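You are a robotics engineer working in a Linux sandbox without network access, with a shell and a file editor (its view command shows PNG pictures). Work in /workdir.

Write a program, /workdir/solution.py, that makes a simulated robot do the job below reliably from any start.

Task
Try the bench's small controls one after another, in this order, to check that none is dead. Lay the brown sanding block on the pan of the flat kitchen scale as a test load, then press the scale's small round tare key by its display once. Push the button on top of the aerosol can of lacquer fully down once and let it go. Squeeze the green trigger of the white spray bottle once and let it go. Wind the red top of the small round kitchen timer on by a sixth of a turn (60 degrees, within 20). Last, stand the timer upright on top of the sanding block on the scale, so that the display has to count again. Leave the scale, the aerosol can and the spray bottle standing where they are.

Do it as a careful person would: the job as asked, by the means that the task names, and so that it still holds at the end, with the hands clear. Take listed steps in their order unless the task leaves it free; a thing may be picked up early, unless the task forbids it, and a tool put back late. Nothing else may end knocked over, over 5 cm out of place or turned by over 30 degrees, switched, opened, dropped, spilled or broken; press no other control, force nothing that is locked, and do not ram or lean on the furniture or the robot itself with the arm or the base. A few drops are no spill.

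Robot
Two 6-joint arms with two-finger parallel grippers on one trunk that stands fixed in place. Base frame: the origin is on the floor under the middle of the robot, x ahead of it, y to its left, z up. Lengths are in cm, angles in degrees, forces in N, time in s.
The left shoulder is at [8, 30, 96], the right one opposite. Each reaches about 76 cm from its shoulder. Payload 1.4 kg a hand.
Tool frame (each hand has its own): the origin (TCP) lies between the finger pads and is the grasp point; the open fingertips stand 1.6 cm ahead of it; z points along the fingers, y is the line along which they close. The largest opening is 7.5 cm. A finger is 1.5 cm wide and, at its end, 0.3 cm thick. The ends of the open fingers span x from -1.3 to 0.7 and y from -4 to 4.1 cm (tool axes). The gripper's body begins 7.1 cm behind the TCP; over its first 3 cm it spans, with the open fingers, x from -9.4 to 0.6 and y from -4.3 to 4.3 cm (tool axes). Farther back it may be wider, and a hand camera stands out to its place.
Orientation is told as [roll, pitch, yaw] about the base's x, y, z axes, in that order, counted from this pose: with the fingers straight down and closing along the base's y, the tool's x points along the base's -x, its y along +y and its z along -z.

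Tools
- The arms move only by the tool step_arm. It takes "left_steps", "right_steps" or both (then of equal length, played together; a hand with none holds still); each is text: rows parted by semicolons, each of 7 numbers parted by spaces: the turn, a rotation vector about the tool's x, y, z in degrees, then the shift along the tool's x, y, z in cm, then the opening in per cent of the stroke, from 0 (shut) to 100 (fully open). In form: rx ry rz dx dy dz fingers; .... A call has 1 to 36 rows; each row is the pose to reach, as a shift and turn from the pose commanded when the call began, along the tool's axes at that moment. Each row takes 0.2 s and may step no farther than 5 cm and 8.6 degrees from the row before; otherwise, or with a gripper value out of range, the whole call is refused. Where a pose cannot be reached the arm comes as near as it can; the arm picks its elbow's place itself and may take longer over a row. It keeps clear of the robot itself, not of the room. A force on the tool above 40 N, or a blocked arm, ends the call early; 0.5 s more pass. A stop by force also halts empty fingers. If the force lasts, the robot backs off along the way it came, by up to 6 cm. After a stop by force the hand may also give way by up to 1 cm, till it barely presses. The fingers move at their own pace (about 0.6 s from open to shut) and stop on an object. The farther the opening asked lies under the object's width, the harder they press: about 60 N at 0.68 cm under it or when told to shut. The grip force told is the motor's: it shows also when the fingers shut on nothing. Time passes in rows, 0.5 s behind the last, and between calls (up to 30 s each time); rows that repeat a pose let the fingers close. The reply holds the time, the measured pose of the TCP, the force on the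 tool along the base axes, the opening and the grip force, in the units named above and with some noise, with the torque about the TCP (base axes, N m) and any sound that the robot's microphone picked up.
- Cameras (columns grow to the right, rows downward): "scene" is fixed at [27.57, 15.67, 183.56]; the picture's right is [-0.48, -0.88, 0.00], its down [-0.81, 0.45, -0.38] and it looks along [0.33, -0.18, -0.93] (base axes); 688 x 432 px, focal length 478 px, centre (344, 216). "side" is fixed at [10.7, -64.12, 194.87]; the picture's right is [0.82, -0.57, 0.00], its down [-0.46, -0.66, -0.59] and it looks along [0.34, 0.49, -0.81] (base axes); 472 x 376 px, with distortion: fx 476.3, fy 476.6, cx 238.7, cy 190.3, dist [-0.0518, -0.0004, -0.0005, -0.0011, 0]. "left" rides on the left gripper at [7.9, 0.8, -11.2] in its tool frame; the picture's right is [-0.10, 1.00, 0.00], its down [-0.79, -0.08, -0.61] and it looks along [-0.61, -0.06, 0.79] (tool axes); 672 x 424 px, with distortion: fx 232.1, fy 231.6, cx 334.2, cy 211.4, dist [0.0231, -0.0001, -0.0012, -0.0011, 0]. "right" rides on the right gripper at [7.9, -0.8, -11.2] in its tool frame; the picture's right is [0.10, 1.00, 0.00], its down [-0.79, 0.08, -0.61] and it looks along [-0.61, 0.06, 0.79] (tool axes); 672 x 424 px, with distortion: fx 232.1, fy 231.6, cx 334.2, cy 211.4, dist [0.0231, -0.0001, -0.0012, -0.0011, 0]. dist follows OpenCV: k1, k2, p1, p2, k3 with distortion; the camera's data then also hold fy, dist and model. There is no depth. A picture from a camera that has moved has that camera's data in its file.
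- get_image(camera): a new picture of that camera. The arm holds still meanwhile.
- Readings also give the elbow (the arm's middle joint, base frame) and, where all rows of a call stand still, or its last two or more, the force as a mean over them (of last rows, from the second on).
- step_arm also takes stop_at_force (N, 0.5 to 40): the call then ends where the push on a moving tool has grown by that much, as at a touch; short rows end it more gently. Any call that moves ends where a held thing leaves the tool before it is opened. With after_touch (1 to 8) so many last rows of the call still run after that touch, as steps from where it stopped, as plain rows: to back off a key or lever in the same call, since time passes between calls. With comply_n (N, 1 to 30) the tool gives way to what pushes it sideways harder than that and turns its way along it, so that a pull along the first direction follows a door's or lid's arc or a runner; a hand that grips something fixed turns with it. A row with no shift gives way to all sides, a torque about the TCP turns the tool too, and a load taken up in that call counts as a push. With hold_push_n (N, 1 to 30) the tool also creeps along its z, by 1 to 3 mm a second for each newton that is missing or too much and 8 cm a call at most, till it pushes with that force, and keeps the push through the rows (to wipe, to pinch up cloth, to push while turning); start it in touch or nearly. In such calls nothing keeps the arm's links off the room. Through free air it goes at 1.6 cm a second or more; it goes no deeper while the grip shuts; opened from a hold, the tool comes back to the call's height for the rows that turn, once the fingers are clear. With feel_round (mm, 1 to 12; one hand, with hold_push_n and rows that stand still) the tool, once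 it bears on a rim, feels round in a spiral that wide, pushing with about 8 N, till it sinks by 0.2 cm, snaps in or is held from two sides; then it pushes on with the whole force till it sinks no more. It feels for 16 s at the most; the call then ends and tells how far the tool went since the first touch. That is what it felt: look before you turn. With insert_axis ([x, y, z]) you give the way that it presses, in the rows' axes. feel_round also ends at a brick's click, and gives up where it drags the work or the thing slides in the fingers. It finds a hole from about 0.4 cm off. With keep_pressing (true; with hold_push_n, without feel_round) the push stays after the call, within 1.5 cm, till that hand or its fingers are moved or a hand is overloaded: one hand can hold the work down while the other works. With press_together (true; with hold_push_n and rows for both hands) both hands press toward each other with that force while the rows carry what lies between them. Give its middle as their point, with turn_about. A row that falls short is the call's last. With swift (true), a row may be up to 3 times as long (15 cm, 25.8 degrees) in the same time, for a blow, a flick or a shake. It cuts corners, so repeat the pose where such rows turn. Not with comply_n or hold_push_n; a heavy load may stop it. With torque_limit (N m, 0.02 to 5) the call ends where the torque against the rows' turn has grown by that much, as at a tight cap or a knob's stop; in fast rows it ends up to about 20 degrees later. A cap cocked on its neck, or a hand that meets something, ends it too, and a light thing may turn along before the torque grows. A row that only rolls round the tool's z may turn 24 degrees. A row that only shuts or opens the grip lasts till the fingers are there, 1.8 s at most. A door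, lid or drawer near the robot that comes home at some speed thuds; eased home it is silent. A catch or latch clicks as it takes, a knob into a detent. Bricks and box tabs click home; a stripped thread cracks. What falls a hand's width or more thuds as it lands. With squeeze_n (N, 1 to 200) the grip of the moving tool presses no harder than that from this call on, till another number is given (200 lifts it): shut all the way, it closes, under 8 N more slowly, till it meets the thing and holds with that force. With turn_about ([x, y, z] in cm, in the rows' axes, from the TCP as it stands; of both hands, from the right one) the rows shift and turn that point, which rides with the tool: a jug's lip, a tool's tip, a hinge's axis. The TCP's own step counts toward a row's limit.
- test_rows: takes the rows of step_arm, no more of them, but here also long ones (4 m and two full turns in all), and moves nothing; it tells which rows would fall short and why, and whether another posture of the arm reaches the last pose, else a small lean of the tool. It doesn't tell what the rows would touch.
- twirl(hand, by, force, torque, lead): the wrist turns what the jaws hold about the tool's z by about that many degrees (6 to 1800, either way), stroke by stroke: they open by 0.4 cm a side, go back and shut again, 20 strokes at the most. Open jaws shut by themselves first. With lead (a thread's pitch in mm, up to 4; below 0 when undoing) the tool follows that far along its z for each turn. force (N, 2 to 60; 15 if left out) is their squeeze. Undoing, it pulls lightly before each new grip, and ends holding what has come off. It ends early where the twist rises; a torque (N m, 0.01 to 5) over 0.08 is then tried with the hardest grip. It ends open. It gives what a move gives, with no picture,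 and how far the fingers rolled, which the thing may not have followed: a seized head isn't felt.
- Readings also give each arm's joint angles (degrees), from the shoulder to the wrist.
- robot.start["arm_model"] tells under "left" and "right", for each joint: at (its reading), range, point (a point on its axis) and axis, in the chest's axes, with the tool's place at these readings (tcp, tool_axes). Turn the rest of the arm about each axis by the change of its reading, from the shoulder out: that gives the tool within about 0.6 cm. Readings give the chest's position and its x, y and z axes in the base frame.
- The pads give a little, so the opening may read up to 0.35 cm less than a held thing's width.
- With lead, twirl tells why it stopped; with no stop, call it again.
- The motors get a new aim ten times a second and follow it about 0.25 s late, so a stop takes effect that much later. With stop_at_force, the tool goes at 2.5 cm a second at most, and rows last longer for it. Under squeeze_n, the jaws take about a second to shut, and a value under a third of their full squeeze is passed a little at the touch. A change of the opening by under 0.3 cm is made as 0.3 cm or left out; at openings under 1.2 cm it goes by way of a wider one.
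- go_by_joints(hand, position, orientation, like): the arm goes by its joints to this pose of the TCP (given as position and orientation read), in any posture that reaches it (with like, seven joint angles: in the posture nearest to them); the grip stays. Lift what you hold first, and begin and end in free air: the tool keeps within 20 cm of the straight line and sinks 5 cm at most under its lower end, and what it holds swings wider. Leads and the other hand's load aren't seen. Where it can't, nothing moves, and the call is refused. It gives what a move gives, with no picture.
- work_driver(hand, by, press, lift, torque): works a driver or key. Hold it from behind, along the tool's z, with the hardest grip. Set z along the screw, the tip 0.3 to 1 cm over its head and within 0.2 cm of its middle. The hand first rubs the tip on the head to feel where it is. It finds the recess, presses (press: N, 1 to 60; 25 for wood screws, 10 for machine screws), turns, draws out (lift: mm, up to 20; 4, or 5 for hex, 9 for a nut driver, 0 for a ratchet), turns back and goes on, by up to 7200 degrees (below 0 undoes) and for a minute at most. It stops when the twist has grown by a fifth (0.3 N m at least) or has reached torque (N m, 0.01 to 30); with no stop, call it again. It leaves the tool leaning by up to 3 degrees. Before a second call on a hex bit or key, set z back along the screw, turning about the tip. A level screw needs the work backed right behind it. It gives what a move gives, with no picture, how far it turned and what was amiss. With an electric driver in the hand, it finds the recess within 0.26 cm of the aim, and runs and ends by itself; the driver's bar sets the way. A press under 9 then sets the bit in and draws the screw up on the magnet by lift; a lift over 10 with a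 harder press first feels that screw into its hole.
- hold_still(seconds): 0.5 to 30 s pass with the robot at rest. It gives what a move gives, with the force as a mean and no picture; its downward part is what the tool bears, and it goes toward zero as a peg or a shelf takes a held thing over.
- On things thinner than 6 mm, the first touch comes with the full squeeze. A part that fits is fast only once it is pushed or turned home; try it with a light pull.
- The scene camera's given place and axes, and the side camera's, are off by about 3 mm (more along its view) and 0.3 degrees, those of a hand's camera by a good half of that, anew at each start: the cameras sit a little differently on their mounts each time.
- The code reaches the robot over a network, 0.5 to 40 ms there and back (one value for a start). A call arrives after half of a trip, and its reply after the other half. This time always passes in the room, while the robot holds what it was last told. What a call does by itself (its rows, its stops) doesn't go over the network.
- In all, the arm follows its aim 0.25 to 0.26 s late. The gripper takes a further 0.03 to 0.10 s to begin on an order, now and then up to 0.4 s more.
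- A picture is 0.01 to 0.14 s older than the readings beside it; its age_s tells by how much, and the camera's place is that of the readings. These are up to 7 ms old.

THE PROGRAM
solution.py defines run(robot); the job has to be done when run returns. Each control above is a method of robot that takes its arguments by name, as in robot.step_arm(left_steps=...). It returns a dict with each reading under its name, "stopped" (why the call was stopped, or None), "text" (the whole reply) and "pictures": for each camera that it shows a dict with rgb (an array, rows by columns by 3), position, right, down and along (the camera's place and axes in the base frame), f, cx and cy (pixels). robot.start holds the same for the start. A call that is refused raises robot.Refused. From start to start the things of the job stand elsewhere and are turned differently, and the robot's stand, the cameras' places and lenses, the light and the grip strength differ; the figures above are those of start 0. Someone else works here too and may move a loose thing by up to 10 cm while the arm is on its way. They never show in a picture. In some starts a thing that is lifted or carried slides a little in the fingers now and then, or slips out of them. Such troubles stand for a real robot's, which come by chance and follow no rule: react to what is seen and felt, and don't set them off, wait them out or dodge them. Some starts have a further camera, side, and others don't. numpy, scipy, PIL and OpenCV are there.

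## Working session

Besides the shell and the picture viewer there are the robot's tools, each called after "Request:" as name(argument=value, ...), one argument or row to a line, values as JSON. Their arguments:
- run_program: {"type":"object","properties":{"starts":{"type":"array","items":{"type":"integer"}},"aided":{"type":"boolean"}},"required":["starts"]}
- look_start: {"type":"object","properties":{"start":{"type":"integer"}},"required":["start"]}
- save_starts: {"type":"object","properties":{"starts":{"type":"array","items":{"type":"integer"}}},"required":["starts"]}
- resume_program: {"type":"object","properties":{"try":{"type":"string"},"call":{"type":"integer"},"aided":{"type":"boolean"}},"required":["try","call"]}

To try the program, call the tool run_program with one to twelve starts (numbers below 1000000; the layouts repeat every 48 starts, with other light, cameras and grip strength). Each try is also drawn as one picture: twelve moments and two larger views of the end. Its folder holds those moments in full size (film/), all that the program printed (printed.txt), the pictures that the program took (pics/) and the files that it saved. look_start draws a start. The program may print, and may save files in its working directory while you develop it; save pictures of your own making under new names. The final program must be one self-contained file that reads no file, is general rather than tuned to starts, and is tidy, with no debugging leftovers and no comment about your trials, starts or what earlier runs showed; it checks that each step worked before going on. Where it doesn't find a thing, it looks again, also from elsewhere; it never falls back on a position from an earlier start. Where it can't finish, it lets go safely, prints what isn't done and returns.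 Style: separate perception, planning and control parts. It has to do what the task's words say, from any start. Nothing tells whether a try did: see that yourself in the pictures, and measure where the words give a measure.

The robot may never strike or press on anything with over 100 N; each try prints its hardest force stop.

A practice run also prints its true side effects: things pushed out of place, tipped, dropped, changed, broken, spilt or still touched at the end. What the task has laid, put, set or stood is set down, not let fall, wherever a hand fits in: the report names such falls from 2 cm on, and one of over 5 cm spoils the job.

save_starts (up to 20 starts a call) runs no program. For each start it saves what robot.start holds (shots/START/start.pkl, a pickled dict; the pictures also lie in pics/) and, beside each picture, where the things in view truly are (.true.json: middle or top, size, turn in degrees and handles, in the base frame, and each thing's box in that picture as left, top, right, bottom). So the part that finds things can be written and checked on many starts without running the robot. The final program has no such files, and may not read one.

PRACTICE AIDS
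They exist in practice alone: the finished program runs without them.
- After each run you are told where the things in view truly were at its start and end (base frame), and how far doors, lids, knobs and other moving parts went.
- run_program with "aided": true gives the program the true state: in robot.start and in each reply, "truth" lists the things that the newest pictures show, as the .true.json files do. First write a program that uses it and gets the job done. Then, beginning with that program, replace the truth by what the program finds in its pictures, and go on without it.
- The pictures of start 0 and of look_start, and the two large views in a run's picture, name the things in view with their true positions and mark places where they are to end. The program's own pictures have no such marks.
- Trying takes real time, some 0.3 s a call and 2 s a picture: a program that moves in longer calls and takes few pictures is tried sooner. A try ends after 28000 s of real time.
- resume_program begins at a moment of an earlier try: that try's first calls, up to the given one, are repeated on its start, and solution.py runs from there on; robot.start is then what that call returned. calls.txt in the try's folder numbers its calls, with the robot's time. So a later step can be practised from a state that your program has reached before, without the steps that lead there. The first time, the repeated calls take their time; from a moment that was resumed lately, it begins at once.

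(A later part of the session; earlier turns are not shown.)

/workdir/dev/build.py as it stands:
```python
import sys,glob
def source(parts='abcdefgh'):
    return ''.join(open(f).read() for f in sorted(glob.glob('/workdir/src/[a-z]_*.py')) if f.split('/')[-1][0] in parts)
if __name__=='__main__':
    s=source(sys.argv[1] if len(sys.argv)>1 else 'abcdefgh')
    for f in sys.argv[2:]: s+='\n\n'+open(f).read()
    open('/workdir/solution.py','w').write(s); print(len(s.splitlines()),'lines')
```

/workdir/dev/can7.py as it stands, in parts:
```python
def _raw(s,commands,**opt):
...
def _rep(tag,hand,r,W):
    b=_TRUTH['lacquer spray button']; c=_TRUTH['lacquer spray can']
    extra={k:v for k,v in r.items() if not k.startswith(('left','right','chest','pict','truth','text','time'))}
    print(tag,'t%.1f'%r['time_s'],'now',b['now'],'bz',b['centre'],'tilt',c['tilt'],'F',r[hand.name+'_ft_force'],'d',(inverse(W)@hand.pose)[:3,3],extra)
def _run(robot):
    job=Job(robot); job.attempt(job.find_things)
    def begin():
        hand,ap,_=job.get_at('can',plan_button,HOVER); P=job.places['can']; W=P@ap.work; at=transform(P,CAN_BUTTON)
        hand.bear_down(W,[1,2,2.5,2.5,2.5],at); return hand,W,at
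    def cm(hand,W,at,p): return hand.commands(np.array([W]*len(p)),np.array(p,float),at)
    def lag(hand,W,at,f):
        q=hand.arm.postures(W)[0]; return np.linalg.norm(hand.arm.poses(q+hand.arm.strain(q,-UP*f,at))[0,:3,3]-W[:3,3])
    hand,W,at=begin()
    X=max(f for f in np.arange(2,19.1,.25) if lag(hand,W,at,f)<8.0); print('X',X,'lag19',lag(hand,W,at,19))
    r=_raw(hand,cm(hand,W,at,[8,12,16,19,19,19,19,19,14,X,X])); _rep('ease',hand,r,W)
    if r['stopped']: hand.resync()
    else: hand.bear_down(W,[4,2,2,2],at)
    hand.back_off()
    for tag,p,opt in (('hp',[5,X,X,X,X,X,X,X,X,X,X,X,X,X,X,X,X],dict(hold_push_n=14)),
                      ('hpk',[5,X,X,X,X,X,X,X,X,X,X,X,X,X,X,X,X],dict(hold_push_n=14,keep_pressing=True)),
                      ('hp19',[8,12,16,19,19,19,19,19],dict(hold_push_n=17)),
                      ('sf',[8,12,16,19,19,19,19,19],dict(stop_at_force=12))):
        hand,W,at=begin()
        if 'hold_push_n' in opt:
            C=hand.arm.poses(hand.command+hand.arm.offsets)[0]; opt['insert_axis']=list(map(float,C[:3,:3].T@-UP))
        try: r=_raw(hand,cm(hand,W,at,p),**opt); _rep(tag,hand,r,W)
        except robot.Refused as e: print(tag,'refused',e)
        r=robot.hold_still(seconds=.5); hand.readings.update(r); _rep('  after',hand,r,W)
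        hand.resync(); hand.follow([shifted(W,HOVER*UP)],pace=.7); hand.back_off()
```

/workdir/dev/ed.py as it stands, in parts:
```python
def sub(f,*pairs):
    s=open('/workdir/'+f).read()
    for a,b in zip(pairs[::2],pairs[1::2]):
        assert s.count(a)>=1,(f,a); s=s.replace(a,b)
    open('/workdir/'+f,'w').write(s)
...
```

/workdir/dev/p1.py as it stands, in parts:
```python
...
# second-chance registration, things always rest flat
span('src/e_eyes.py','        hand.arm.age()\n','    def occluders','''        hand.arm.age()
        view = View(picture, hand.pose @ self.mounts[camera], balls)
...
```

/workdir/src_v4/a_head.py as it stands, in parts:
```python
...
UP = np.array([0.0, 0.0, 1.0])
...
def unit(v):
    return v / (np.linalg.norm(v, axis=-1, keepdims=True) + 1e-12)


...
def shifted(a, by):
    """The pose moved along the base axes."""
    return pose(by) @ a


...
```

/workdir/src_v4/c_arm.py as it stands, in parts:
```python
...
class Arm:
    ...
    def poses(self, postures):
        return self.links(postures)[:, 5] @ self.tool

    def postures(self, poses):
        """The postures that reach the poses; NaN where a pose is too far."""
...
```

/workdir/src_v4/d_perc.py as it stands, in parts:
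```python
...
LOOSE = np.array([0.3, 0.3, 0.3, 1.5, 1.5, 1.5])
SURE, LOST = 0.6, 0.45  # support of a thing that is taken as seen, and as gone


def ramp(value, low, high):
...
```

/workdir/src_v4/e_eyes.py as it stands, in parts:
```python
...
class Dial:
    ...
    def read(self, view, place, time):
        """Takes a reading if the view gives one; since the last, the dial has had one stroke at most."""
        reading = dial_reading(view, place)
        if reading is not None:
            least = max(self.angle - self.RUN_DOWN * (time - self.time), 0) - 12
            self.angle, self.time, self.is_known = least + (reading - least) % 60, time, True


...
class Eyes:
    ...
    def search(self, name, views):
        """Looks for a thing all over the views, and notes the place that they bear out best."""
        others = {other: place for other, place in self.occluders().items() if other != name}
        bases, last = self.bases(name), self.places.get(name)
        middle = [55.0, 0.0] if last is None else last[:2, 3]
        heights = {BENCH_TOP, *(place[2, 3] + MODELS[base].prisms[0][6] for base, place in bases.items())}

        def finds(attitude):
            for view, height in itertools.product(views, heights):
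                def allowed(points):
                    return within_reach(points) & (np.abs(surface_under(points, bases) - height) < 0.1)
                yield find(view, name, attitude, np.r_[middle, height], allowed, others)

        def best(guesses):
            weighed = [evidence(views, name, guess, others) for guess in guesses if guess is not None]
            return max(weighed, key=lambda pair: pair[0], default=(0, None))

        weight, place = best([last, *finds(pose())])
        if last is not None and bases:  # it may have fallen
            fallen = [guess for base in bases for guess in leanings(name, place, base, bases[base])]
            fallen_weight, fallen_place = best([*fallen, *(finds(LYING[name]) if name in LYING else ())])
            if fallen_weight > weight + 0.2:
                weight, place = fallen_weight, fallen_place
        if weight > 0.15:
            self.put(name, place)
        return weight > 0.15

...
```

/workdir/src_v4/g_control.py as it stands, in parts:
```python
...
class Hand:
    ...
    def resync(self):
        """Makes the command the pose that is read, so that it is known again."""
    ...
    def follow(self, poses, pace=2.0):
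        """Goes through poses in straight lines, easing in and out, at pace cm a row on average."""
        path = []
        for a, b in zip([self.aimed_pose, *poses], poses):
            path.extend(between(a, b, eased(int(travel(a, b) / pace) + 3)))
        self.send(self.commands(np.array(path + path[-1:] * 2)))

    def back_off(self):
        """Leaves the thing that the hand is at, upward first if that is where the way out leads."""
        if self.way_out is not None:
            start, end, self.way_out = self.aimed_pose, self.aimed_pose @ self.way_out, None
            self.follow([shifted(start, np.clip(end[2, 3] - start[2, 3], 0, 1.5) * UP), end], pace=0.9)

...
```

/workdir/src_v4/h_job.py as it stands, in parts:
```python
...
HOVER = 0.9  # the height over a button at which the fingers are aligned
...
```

Request:
run_program(
  starts=[74,61],
  aided=true,
)

```text
start 74: the program ran to its end; ended at 141 s after 76 calls; force stops 0; side effects: none; picture: runs/043_start74/film.png
truly, at the start (base frame, cm): sanding block middle [55.4, 19.1, 81.5], turned 168.0 degrees; kitchen scale pan top [61.8, 5.0, 81.8], turned -90.0 degrees; kitchen scale tare button middle [51.4, -0.5, 81.9], slid to -0.0 (shut 0.0, open 0.2); lacquer spray button middle [70.0, -13.0, 99.2], slid to -0.0 (shut 0.0, open 0.3); spray bottle trigger middle [55.0, -24.9, 102.5], turned to -0.0 degrees (shut 0.0, open 20.0); dial middle [62.5, 37.8, 84.8], turned to 0.0 degrees (shut 0.0, open 355.0); kitchen timer middle [62.5, 37.8, 81.7], turned -147.0 degrees; rubber stamp middle [53.0, 30.0, 83.9], turned -90.0 degrees; spray bottle middle [55.0, -21.3, 93.5], turned 90.0 degrees; kitchen scale middle [60.0, 5.0, 80.9], turned -90.0 degrees; lacquer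 spray can middle [70.0, -13.0, 89.0], turned -90.0 degrees; middle table drawer middle [66.1, 55.0, 70.1], slid to 0.0 (shut 0.0, open 32.0); right table drawer middle [66.1, 4.5, 70.1], slid to 0.0 (shut 0.0, open 32.0)
truly, at the end (base frame, cm): sanding block middle [55.4, 19.1, 81.5], turned 168.0 degrees; kitchen scale pan top [61.8, 5.0, 81.8], turned -90.0 degrees; kitchen scale tare button middle [51.4, -0.5, 81.9], slid to -0.0 (shut 0.0, open 0.2); lacquer spray button middle [70.0, -13.0, 99.2], slid to -0.0 (shut 0.0, open 0.3); spray bottle trigger middle [55.0, -24.9, 102.5], turned to -0.0 degrees (shut 0.0, open 20.0); dial middle [62.5, 37.8, 84.8], turned to 0.0 degrees (shut 0.0, open 355.0); kitchen timer middle [62.5, 37.8, 81.7], turned -147.0 degrees; lacquer spray can middle [70.0, -13.0, 89.0], turned -90.0 degrees; spray bottle middle [55.0, -21.3, 93.5], turned 90.0 degrees; kitchen scale middle [60.0, 5.0, 80.9], turned -90.0 degrees; rubber stamp middle [53.0, 30.0, 83.9], turned -90.0 degrees; right table drawer middle [66.1, 4.5, 70.1], slid to 0.0 (shut 0.0, open 32.0); black plaque middle [105.0, -9.9, 82.7], turned -92.0 degrees
truly, parts that move: kitchen scale tare button slides from 0 (shut) to 2 (open) mm: -0 at the start, -0 to -0 on the way, -0 at the end; lacquer spray button slides from 0 (shut) to 3 (open) mm: -0 at the start, -0 to 2.7 on the way, -0 at the end; spray bottle trigger turns from 0 (shut) to 20 (open) degrees: -0 at the start, -0 to -0 on the way, -0 at the end; dial turns from 0 (shut) to 355 (open) degrees: 0 at the start, 0 to 0 on the way, 0 at the end; middle table drawer slides from 0 (shut) to 320 (open) mm: 0 at the start, 0 to 0 on the way, 0 at the end; right table drawer slides from 0 (shut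) to 320 (open) mm: 0 at the start, 0 to 0 on the way, 0 at the end
X 7.75 lag19 18.61494308661476
ease t51.6 now 0.1 bz [70.0, -13.0, 99.1] tilt 0 F [5.8, 3.7, 5.9] d [ 0.77  0.34 -0.04] {'stopped': None, 'heard': 'click'}
hp t70.7 now 0.27 bz [70.3, -13.0, 98.9] tilt 1 F [-6.8, -1.9, 12.2] d [1.17 0.29 0.15] {'stopped': None, 'heard': 'click'}
  after t71.7 now 0.27 bz [70.3, -13.0, 98.9] tilt 1 F [-5.3, 0.1, 12.1] d [1.17 0.29 0.15] {'stopped': None}
hpk t92.9 now -0.0 bz [70.1, -13.0, 99.2] tilt 0 F [-2.1, -0.7, 0.6] d [0.02 0.28 0.19] {'stopped': 'stopped in row 17 (right hand): the arm was blocked (hand on something outside); the commanded pose is now the measured one', 'heard': 'click', 'stops so far': 1, 'stopped in row 17 (right hand)': 'the arm was blocked (hand on something outside); the commanded pose is now the measured one'}
  after t93.9 now -0.0 bz [70.0, -13.0, 99.2] tilt 0 F [-2.0, 0.3, 0.6] d [0.09 0.27 0.18] {'stopped': None, 'stops so far': 1}
hp19 t113.3 now 0.01 bz [70.0, -13.0, 99.1] tilt 0 F [-11.4, -4.7, 2.7] d [ 0.25  0.13 -0.15] {'stopped': 'stopped in row 9 (right hand): the arm was blocked (hand on something outside); the commanded pose is now the measured one', 'heard': 'click', 'stops so far': 2, 'stopped in row 9 (right hand)': 'the arm was blocked (hand on something outside); the commanded pose is now the measured one'}
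  after t114.3 now -0.0 bz [70.0, -13.0, 99.2] tilt 0 F [-9.4, -4.5, 1.0] d [ 0.28  0.15 -0.15] {'stopped': None, 'stops so far': 2}
sf t133.8 now -0.0 bz [70.0, -13.0, 99.2] tilt 0 F [-2.6, -0.4, 0.8] d [0.23 0.1  0.  ] {'stopped': "stopped in row 4 (right hand): the force on the tool changed by as much as was asked; the commanded pose now lies on the row's line, as far along as the tool got", 'heard': 'click', 'stops so far': 2, 'stopped in row 4 (right hand)': "the force on the tool changed by as much as was asked; the commanded pose now lies on the row's line, as far along as the tool got"}
  after t134.8 now -0.0 bz [70.0, -13.0, 99.2] tilt 0 F [-3.1, -1.5, -0.5] d [ 0.26  0.09 -0.  ] {'stopped': None, 'stops so far': 2}

start 61: the program ran to its end; ended at 137 s after 72 calls; force stops 0; side effects: none; picture: runs/043_start61/film.png
truly, at the start (base frame, cm): sanding block middle [45.8, 10.2, 81.5], turned -172.0 degrees; kitchen scale pan top [51.8, -5.0, 81.8], turned -90.0 degrees; kitchen scale tare button middle [41.4, -10.5, 81.9], slid to -0.0 (shut 0.0, open 0.2); lacquer spray button middle [60.0, -23.0, 99.2], slid to -0.0 (shut 0.0, open 0.3); spray bottle trigger middle [45.0, -34.9, 102.5], turned to -0.0 degrees (shut 0.0, open 20.0); dial middle [58.4, 26.0, 84.8], turned to 0.0 degrees (shut 0.0, open 355.0); kitchen timer middle [58.4, 26.0, 81.7], turned -75.0 degrees; rubber stamp middle [43.0, 20.0, 83.9], turned -90.0 degrees; spray bottle middle [45.0, -31.3, 93.5], turned 90.0 degrees; middle table drawer middle [56.1, 45.0, 70.1], slid to 0.0 (shut 0.0, open 32.0); kitchen scale middle [50.0, -5.0, 80.9], turned -90.0 degrees; lacquer spray can middle [60.0, -23.0, 89.0], turned -90.0 degrees; right table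 drawer middle [56.1, -5.5, 70.1], slid to 0.0 (shut 0.0, open 32.0); paint can key middle [65.0, 54.8, 80.3], turned -78.0 degrees
truly, at the end (base frame, cm): sanding block middle [45.8, 10.2, 81.5], turned -172.0 degrees; kitchen scale pan top [51.8, -5.0, 81.8], turned -90.0 degrees; kitchen scale tare button middle [41.4, -10.5, 81.9], slid to -0.0 (shut 0.0, open 0.2); lacquer spray button middle [60.0, -23.0, 99.2], slid to -0.0 (shut 0.0, open 0.3); spray bottle trigger middle [45.0, -34.9, 102.5], turned to -0.0 degrees (shut 0.0, open 20.0); dial middle [58.4, 26.0, 84.8], turned to 0.0 degrees (shut 0.0, open 355.0); kitchen timer middle [58.4, 26.0, 81.7], turned -75.0 degrees; lacquer spray can middle [60.0, -23.0, 89.0], turned -90.0 degrees; spray bottle middle [45.0, -31.3, 93.5], turned 90.0 degrees; kitchen scale middle [50.0, -5.0, 80.9], turned -90.0 degrees; rubber stamp middle [43.0, 20.0, 83.9], turned -90.0 degrees; right table drawer middle [56.1, -5.5, 70.1], slid to 0.0 (shut 0.0, open 32.0); black plaque middle [95.0, -19.9, 82.7], turned -92.0 degrees
truly, parts that move: kitchen scale tare button slides from 0 (shut) to 2 (open) mm: -0 at the start, -0 to -0 on the way, -0 at the end; lacquer spray button slides from 0 (shut) to 3 (open) mm: -0 at the start, -0 to 3 on the way, -0 at the end; spray bottle trigger turns from 0 (shut) to 20 (open) degrees: -0 at the start, -0 to -0 on the way, -0 at the end; dial turns from 0 (shut) to 355 (open) degrees: 0 at the start, 0 to 0 on the way, 0 at the end; middle table drawer slides from 0 (shut) to 320 (open) mm: 0 at the start, 0 to 0 on the way, 0 at the end; right table drawer slides from 0 (shut) to 320 (open) mm: 0 at the start, 0 to 0 on the way, 0 at the end
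X 8.5 lag19 17.302215519353876
ease t47.2 now 0.15 bz [60.0, -23.0, 99.0] tilt 0 F [-2.6, -0.3, 8.1] d [ 0.89  0.06 -0.11] {'stopped': None, 'heard': 'click'}
hp t65.2 now 0.3 bz [60.4, -23.0, 98.9] tilt 1 F [-1.6, 0.1, 12.5] d [1.08 0.17 0.15] {'stopped': None, 'heard': 'click'}
  after t66.2 now 0.3 bz [60.4, -23.0, 98.9] tilt 1 F [-1.0, 0.4, 13.2] d [1.08 0.09 0.19] {'stopped': None}
hpk t86.9 now 0.29 bz [60.4, -23.0, 98.9] tilt 1 F [-3.0, -0.3, 13.2] d [1.08 0.16 0.21] {'stopped': None, 'heard': 'click'}
  after t87.9 now 0.3 bz [60.5, -23.0, 98.9] tilt 1 F [-2.2, 1.5, 13.6] d [1.18 0.17 0.22] {'stopped': None}
hp19 t107.0 now -0.0 bz [60.0, -23.0, 99.2] tilt 0 F [-6.2, -2.7, 3.4] d [ 0.28 -0.16 -0.05] {'stopped': 'stopped in row 11 (right hand): the arm was blocked (hand on something outside); the commanded pose is now the measured one', 'heard': 'click', 'stops so far': 1, 'stopped in row 11 (right hand)': 'the arm was blocked (hand on something outside); the commanded pose is now the measured one'}
  after t108.0 now -0.0 bz [60.1, -23.0, 99.2] tilt 0 F [-5.3, -1.4, 0.7] d [ 0.32 -0.1  -0.  ] {'stopped': None, 'stops so far': 1}
sf t129.5 now 0.0 bz [60.0, -23.0, 99.2] tilt 0 F [-3.6, -0.9, 2.0] d [ 0.39  0.24 -0.14] {'stopped': "stopped in row 7 (right hand): the force on the tool changed by as much as was asked; the commanded pose now lies on the row's line, as far along as the tool got", 'heard': 'click', 'stops so far': 1, 'stopped in row 7 (right hand)': "the force on the tool changed by as much as was asked; the commanded pose now lies on the row's line, as far along as the tool got"}
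  after t130.5 now -0.0 bz [60.0, -23.0, 99.2] tilt 0 F [-2.9, -1.6, 0.2] d [ 0.35  0.25 -0.12] {'stopped': None, 'stops so far': 1}
```

```bash
cd /workdir; python3 - <<'E'
s=open('dev/can7.py').read()
s=s[:s.index("    hand,W,at=begin()\n    X=")]+'''    for n,H in ((3,30),(6,30),(10,30),(15,30),(25,30),(25,20)):
        hand,W,at=begin(); A=hand.arm
        F=max(f for f in np.arange(2,19.1,.25) if lag(hand,W,at,f)<15.0)
        C0=A.poses(hand.command)[0]; full=A.poses(cm(hand,W,at,[F]))[0]; axis=unit((full-hand.aimed_pose)[:3,3]+(hand.pose-A.poses(hand.reading)[0])[:3,3])
        last=A.postures(shifted(full,-8*axis))[0]
        rows=list(np.linspace(hand.command,last,4)[1:])+[last]*(n-3); t0=hand.readings['time_s']
        try: r=_raw(hand,rows,hold_push_n=H,insert_axis=list(map(float,C0[:3,:3].T@axis))); _rep('n%d H%d F%.1f dt%.1f'%(n,H,F,r['time_s']-t0),hand,r,W)
        except robot.Refused as e: print('refused',e)
        if n==3: print(axis,r['text'][:900])
        if not r['stopped']:
            r=robot.hold_still(seconds=.5); hand.readings.update(r); _rep('  after',hand,r,W)
        hand.sounds.clear(); hand.resync(); hand.follow([shifted(W,HOVER*UP)],pace=.7); hand.back_off(); print('  ',''.join(hand.sounds))
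'''
open('dev/can8.py','w').write(s)
E
python3 dev/build.py abcdefgh dev/wrap.py dev/can8.py
```

```text
1843 lines
```

Request:
run_program(
  starts=[74,61],
  aided=true,
)

```text
start 74: the program ran to its end; ended at 159 s after 83 calls; force stops 0; side effects: none; picture: runs/044_start74/film.png
truly, at the start (base frame, cm): sanding block middle [55.4, 19.1, 81.5], turned 168.0 degrees; kitchen scale pan top [61.8, 5.0, 81.8], turned -90.0 degrees; kitchen scale tare button middle [51.4, -0.5, 81.9], slid to -0.0 (shut 0.0, open 0.2); lacquer spray button middle [70.0, -13.0, 99.2], slid to -0.0 (shut 0.0, open 0.3); spray bottle trigger middle [55.0, -24.9, 102.5], turned to -0.0 degrees (shut 0.0, open 20.0); dial middle [62.5, 37.8, 84.8], turned to 0.0 degrees (shut 0.0, open 355.0); kitchen timer middle [62.5, 37.8, 81.7], turned -147.0 degrees; rubber stamp middle [53.0, 30.0, 83.9], turned -90.0 degrees; spray bottle middle [55.0, -21.3, 93.5], turned 90.0 degrees; kitchen scale middle [60.0, 5.0, 80.9], turned -90.0 degrees; lacquer spray can middle [70.0, -13.0, 89.0], turned -90.0 degrees; middle table drawer middle [66.1, 55.0, 70.1], slid to 0.0 (shut 0.0, open 32.0); right table drawer middle [66.1, 4.5, 70.1], slid to 0.0 (shut 0.0, open 32.0)
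truly, at the end (base frame, cm): sanding block middle [55.4, 19.1, 81.5], turned 168.0 degrees; kitchen scale pan top [61.8, 5.0, 81.8], turned -90.0 degrees; kitchen scale tare button middle [51.4, -0.5, 81.9], slid to -0.0 (shut 0.0, open 0.2); lacquer spray button middle [69.9, -13.0, 99.2], slid to -0.0 (shut 0.0, open 0.3); spray bottle trigger middle [55.0, -24.9, 102.5], turned to -0.0 degrees (shut 0.0, open 20.0); dial middle [62.5, 37.8, 84.8], turned to 0.0 degrees (shut 0.0, open 355.0); kitchen timer middle [62.5, 37.8, 81.7], turned -147.0 degrees; lacquer spray can middle [69.9, -13.0, 89.0], turned -90.0 degrees; spray bottle middle [55.0, -21.3, 93.5], turned 90.0 degrees; kitchen scale middle [60.0, 5.0, 80.9], turned -90.0 degrees; rubber stamp middle [53.0, 30.0, 83.9], turned -90.0 degrees; right table drawer middle [66.1, 4.5, 70.1], slid to 0.0 (shut 0.0, open 32.0); black plaque middle [105.0, -9.9, 82.7], turned -92.0 degrees
truly, parts that move: kitchen scale tare button slides from 0 (shut) to 2 (open) mm: -0 at the start, -0 to -0 on the way, -0 at the end; lacquer spray button slides from 0 (shut) to 3 (open) mm: -0 at the start, -0 to 1.8 on the way, -0 at the end; spray bottle trigger turns from 0 (shut) to 20 (open) degrees: -0 at the start, -0 to -0 on the way, -0 at the end; dial turns from 0 (shut) to 355 (open) degrees: 0 at the start, 0 to 0 on the way, 0 at the end; middle table drawer slides from 0 (shut) to 320 (open) mm: 0 at the start, 0 to 0 on the way, 0 at the end; right table drawer slides from 0 (shut) to 320 (open) mm: 0 at the start, 0 to 0 on the way, 0 at the end
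rip_force: 0.4
right_joint angles: [25.1, 52.1, 0.0, 60.4, -13.4, 140.0, 0.8]
right_elbow: [26.7, -20.3, 112.21]
right joints allow a turn about the tool's z of: [120.0, -120.0]
chest position: [-0.01, 0.01, 96.02]
chest axes: [[1.0, 0.0, 0.0002], [0.0, 1.0, -0.0001], [-0.0002, 0.0001, 1.0]]
heard: click
  after t47.8 now 0.16 bz [69.5, -13.2, 99.1] tilt 1 F [5.0, 2.5, 7.8] d [ 1.15 -0.35 -0.39] {'stopped': None}
   
n6 H30 F15.0 dt2.9 t66.0 now -0.0 bz [69.8, -13.1, 99.2] tilt 1 F [-2.0, -0.3, 0.1] d [ 0.26 -0.57 -0.67] {'stopped': 'stopped in row 9 (right hand): the arm was blocked (hand on something outside); the commanded pose is now the measured one', 'heard': 'click', 'stops so far': 1, 'stopped in row 9 (right hand)': 'the arm was blocked (hand on something outside); the commanded pose is now the measured one'}
   
n10 H30 F15.0 dt3.6 t86.0 now -0.0 bz [69.6, -13.2, 99.2] tilt 1 F [-1.7, -0.5, 1.1] d [-0.1  -1.02 -1.21] {'stopped': 'stopped in row 13 (right hand): the arm was blocked (hand on something outside); the commanded pose is now the measured one', 'heard': 'click', 'stops so far': 2, 'stopped in row 13 (right hand)': 'the arm was blocked (hand on something outside); the commanded pose is now the measured one'}
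   
n15 H30 F15.0 dt4.7 t107.1 now -0.0 bz [70.3, -12.8, 99.2] tilt 1 F [-3.2, -0.7, 0.5] d [ 0.24 -0.97 -1.27] {'stopped': 'stopped in row 18 (right hand): the arm was blocked (hand on something outside); the commanded pose is now the measured one', 'heard': 'click', 'stops so far': 3, 'stopped in row 18 (right hand)': 'the arm was blocked (hand on something outside); the commanded pose is now the measured one'}
   
n25 H30 F15.0 dt6.6 t130.2 now -0.0 bz [69.4, -13.3, 99.2] tilt 2 F [-2.1, 0.2, 1.6] d [-0.17 -1.08 -1.3 ] {'stopped': 'stopped in row 28 (right hand): the arm was blocked (hand on something outside); the commanded pose is now the measured one', 'heard': 'click', 'stops so far': 4, 'stopped in row 28 (right hand)': 'the arm was blocked (hand on something outside); the commanded pose is now the measured one'}
   
n25 H20 F14.2 dt6.1 t152.9 now -0.0 bz [69.6, -13.2, 99.2] tilt 1 F [-2.9, -0.6, 0.7] d [-0.09 -1.39 -1.54] {'stopped': 'stopped in row 25 (right hand): the arm was blocked (hand on something outside); the commanded pose is now the measured one', 'heard': 'click', 'stops so far': 5, 'stopped in row 25 (right hand)': 'the arm was blocked (hand on something outside); the commanded pose is now the measured one'}

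start 61: the program ran to its end; ended at 157 s after 80 calls; force stops 0; side effects: none; picture: runs/044_start61/film.png
truly, at the start (base frame, cm): sanding block middle [45.8, 10.2, 81.5], turned -172.0 degrees; kitchen scale pan top [51.8, -5.0, 81.8], turned -90.0 degrees; kitchen scale tare button middle [41.4, -10.5, 81.9], slid to -0.0 (shut 0.0, open 0.2); lacquer spray button middle [60.0, -23.0, 99.2], slid to -0.0 (shut 0.0, open 0.3); spray bottle trigger middle [45.0, -34.9, 102.5], turned to -0.0 degrees (shut 0.0, open 20.0); dial middle [58.4, 26.0, 84.8], turned to 0.0 degrees (shut 0.0, open 355.0); kitchen timer middle [58.4, 26.0, 81.7], turned -75.0 degrees; rubber stamp middle [43.0, 20.0, 83.9], turned -90.0 degrees; spray bottle middle [45.0, -31.3, 93.5], turned 90.0 degrees; middle table drawer middle [56.1, 45.0, 70.1], slid to 0.0 (shut 0.0, open 32.0); kitchen scale middle [50.0, -5.0, 80.9], turned -90.0 degrees; lacquer spray can middle [60.0, -23.0, 89.0], turned -90.0 degrees; right table drawer middle [56.1, -5.5, 70.1], slid to 0.0 (shut 0.0, open 32.0); paint can key middle [65.0, 54.8, 80.3], turned -78.0 degrees
truly, at the end (base frame, cm): sanding block middle [45.8, 10.2, 81.5], turned -172.0 degrees; kitchen scale pan top [51.8, -5.0, 81.8], turned -90.0 degrees; kitchen scale tare button middle [41.4, -10.5, 81.9], slid to -0.0 (shut 0.0, open 0.2); lacquer spray button middle [59.9, -23.0, 99.2], slid to -0.0 (shut 0.0, open 0.3); spray bottle trigger middle [45.0, -34.9, 102.5], turned to -0.0 degrees (shut 0.0, open 20.0); dial middle [58.4, 26.0, 84.8], turned to 0.0 degrees (shut 0.0, open 355.0); kitchen timer middle [58.4, 26.0, 81.7], turned -75.0 degrees; lacquer spray can middle [59.9,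 -23.0, 89.0], turned -90.0 degrees; spray bottle middle [45.0, -31.3, 93.5], turned 90.0 degrees; kitchen scale middle [50.0, -5.0, 80.9], turned -90.0 degrees; rubber stamp middle [43.0, 20.0, 83.9], turned -90.0 degrees; right table drawer middle [56.1, -5.5, 70.1], slid to 0.0 (shut 0.0, open 32.0); black plaque middle [95.0, -19.9, 82.7], turned -92.0 degrees
truly, parts that move: kitchen scale tare button slides from 0 (shut) to 2 (open) mm: -0 at the start, -0 to -0 on the way, -0 at the end; lacquer spray button slides from 0 (shut) to 3 (open) mm: -0 at the start, -0 to -0 on the way, -0 at the end; spray bottle trigger turns from 0 (shut) to 20 (open) degrees: -0 at the start, -0 to -0 on the way, -0 at the end; dial turns from 0 (shut) to 355 (open) degrees: 0 at the start, 0 to 0 on the way, 0 at the end; middle table drawer slides from 0 (shut) to 320 (open) mm: 0 at the start, 0 to 0 on the way, 0 at the end; right table drawer slides from 0 (shut) to 320 (open) mm: 0 at the start, 0 to 0 on the way, 0 at the end
 18.6
right_joint angles: [16.0, 22.1, 0.0, 108.7, -33.1, 123.5, 0.6]
right_elbow: [17.5, -26.71, 120.5]
right joints allow a turn about the tool's z of: [110.0, -120.0]
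chest position: [-0.02, -0.01, 96.0]
chest axes: [[1.0, 0.0, 0.0], [0.0, 1.0, 0.0], [0.0, 0.0, 1.0]]
heard: click
stops so far: 1
stopped in row 6 (right hand): the arm was blocked (hand on something outside); the commanded pose is now the measured 
   
n6 H30 F15.5 dt2.8 t64.3 now -0.0 bz [59.7, -23.0, 99.2] tilt 1 F [-0.3, 0.1, 0.8] d [ 0.11 -0.42 -0.89] {'stopped': 'stopped in row 9 (right hand): the arm was blocked (hand on something outside); the commanded pose is now the measured one', 'heard': 'click', 'stops so far': 2, 'stopped in row 9 (right hand)': 'the arm was blocked (hand on something outside); the commanded pose is now the measured one'}
   
n10 H30 F15.5 dt3.7 t85.7 now -0.0 bz [59.5, -23.2, 99.2] tilt 1 F [-0.2, 0.2, 1.2] d [-0.54 -0.79 -1.6 ] {'stopped': 'stopped in row 13 (right hand): the arm was blocked (hand on something outside); the commanded pose is now the measured one', 'heard': 'click', 'stops so far': 3, 'stopped in row 13 (right hand)': 'the arm was blocked (hand on something outside); the commanded pose is now the measured one'}
   
n15 H30 F15.2 dt4.6 t106.8 now -0.0 bz [59.4, -23.2, 99.2] tilt 2 F [-0.9, 0.0, 2.5] d [-0.39 -0.75 -1.73] {'stopped': 'stopped in row 18 (right hand): the arm was blocked (hand on something outside); the commanded pose is now the measured one', 'heard': 'click', 'stops so far': 4, 'stopped in row 18 (right hand)': 'the arm was blocked (hand on something outside); the commanded pose is now the measured one'}
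   
n25 H30 F16.2 dt6.6 t128.6 now -0.0 bz [59.5, -23.2, 99.2] tilt 1 F [-0.4, 0.2, 2.0] d [-0.37 -1.15 -1.71] {'stopped': 'stopped in row 28 (right hand): the arm was blocked (hand on something outside); the commanded pose is now the measured one', 'heard': 'click', 'stops so far': 5, 'stopped in row 28 (right hand)': 'the arm was blocked (hand on something outside); the commanded pose is now the measured one'}
   
n25 H20 F16.2 dt6.7 t150.6 now -0.0 bz [59.7, -23.0, 99.2] tilt 1 F [-1.0, -0.4, 0.8] d [-0.06 -1.26 -1.89] {'stopped': 'stopped in row 28 (right hand): the arm was blocked (hand on something outside); the commanded pose is now the measured one', 'heard': 'click', 'stops so far': 6, 'stopped in row 28 (right hand)': 'the arm was blocked (hand on something outside); the commanded pose is now the measured one'}
```

```bash
cd /workdir; python3 - <<'E'
import sys; sys.path.insert(0,'dev')
from ed import *
sub('src/e_eyes.py','''        middle = [55.0, 0.0] if last is None else last[:2, 3]
''','''        middle = [ARMS_LENGTH, 0.0] if last is None else last[:2, 3]
''')
sub('src/d_perc.py','''SURE, LOST = 0.6, 0.45  # support of a thing that is taken as seen, and as gone
''','''SURE, LOST = 0.6, 0.45  # support of a thing that is taken as seen, and as gone
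ARMS_LENGTH = 55.0      # tells only how large a thing not yet found should look
''')
E
python3 dev/build.py; python3 - <<'E'
import ast,re
s=open('/workdir/solution.py').read(); t=ast.parse(s)
defs=set()
for n in ast.walk(t):
    if isinstance(n,(ast.FunctionDef,ast.ClassDef)): defs.add(n.name)
    if isinstance(n,ast.Name) and isinstance(n.ctx,ast.Store): defs.add(n.id)
    if isinstance(n,ast.Attribute) and isinstance(n.ctx,ast.Store): defs.add(n.attr)
    if isinstance(n,ast.alias): defs.add(n.asname or n.name)
print([d for d in defs if len(re.findall(r'\b'+re.escape(d)+r'\b',s))<2])
print([i for i,l in enumerate(s.splitlines(),1) if len(l)>120 or l!=l.rstrip()], '\n\n\n\n' in s, re.findall(r'truth|open\(|pickle|aided',s))
E
grep -n "print(" solution.py; cp solution.py out/final_v5.py; rm -rf src_v4; cp -r src src_v4
```

```text
1726 lines
['__post_init__']
[] False []
1724:            print(f"Stopped, as {trouble}. Not done: " + "; ".join(words for words, _ in steps[index:]) + ".")
1726:    print(f"All steps are done. The dial was read at {job.dial.angle:.0f} degrees.")
```

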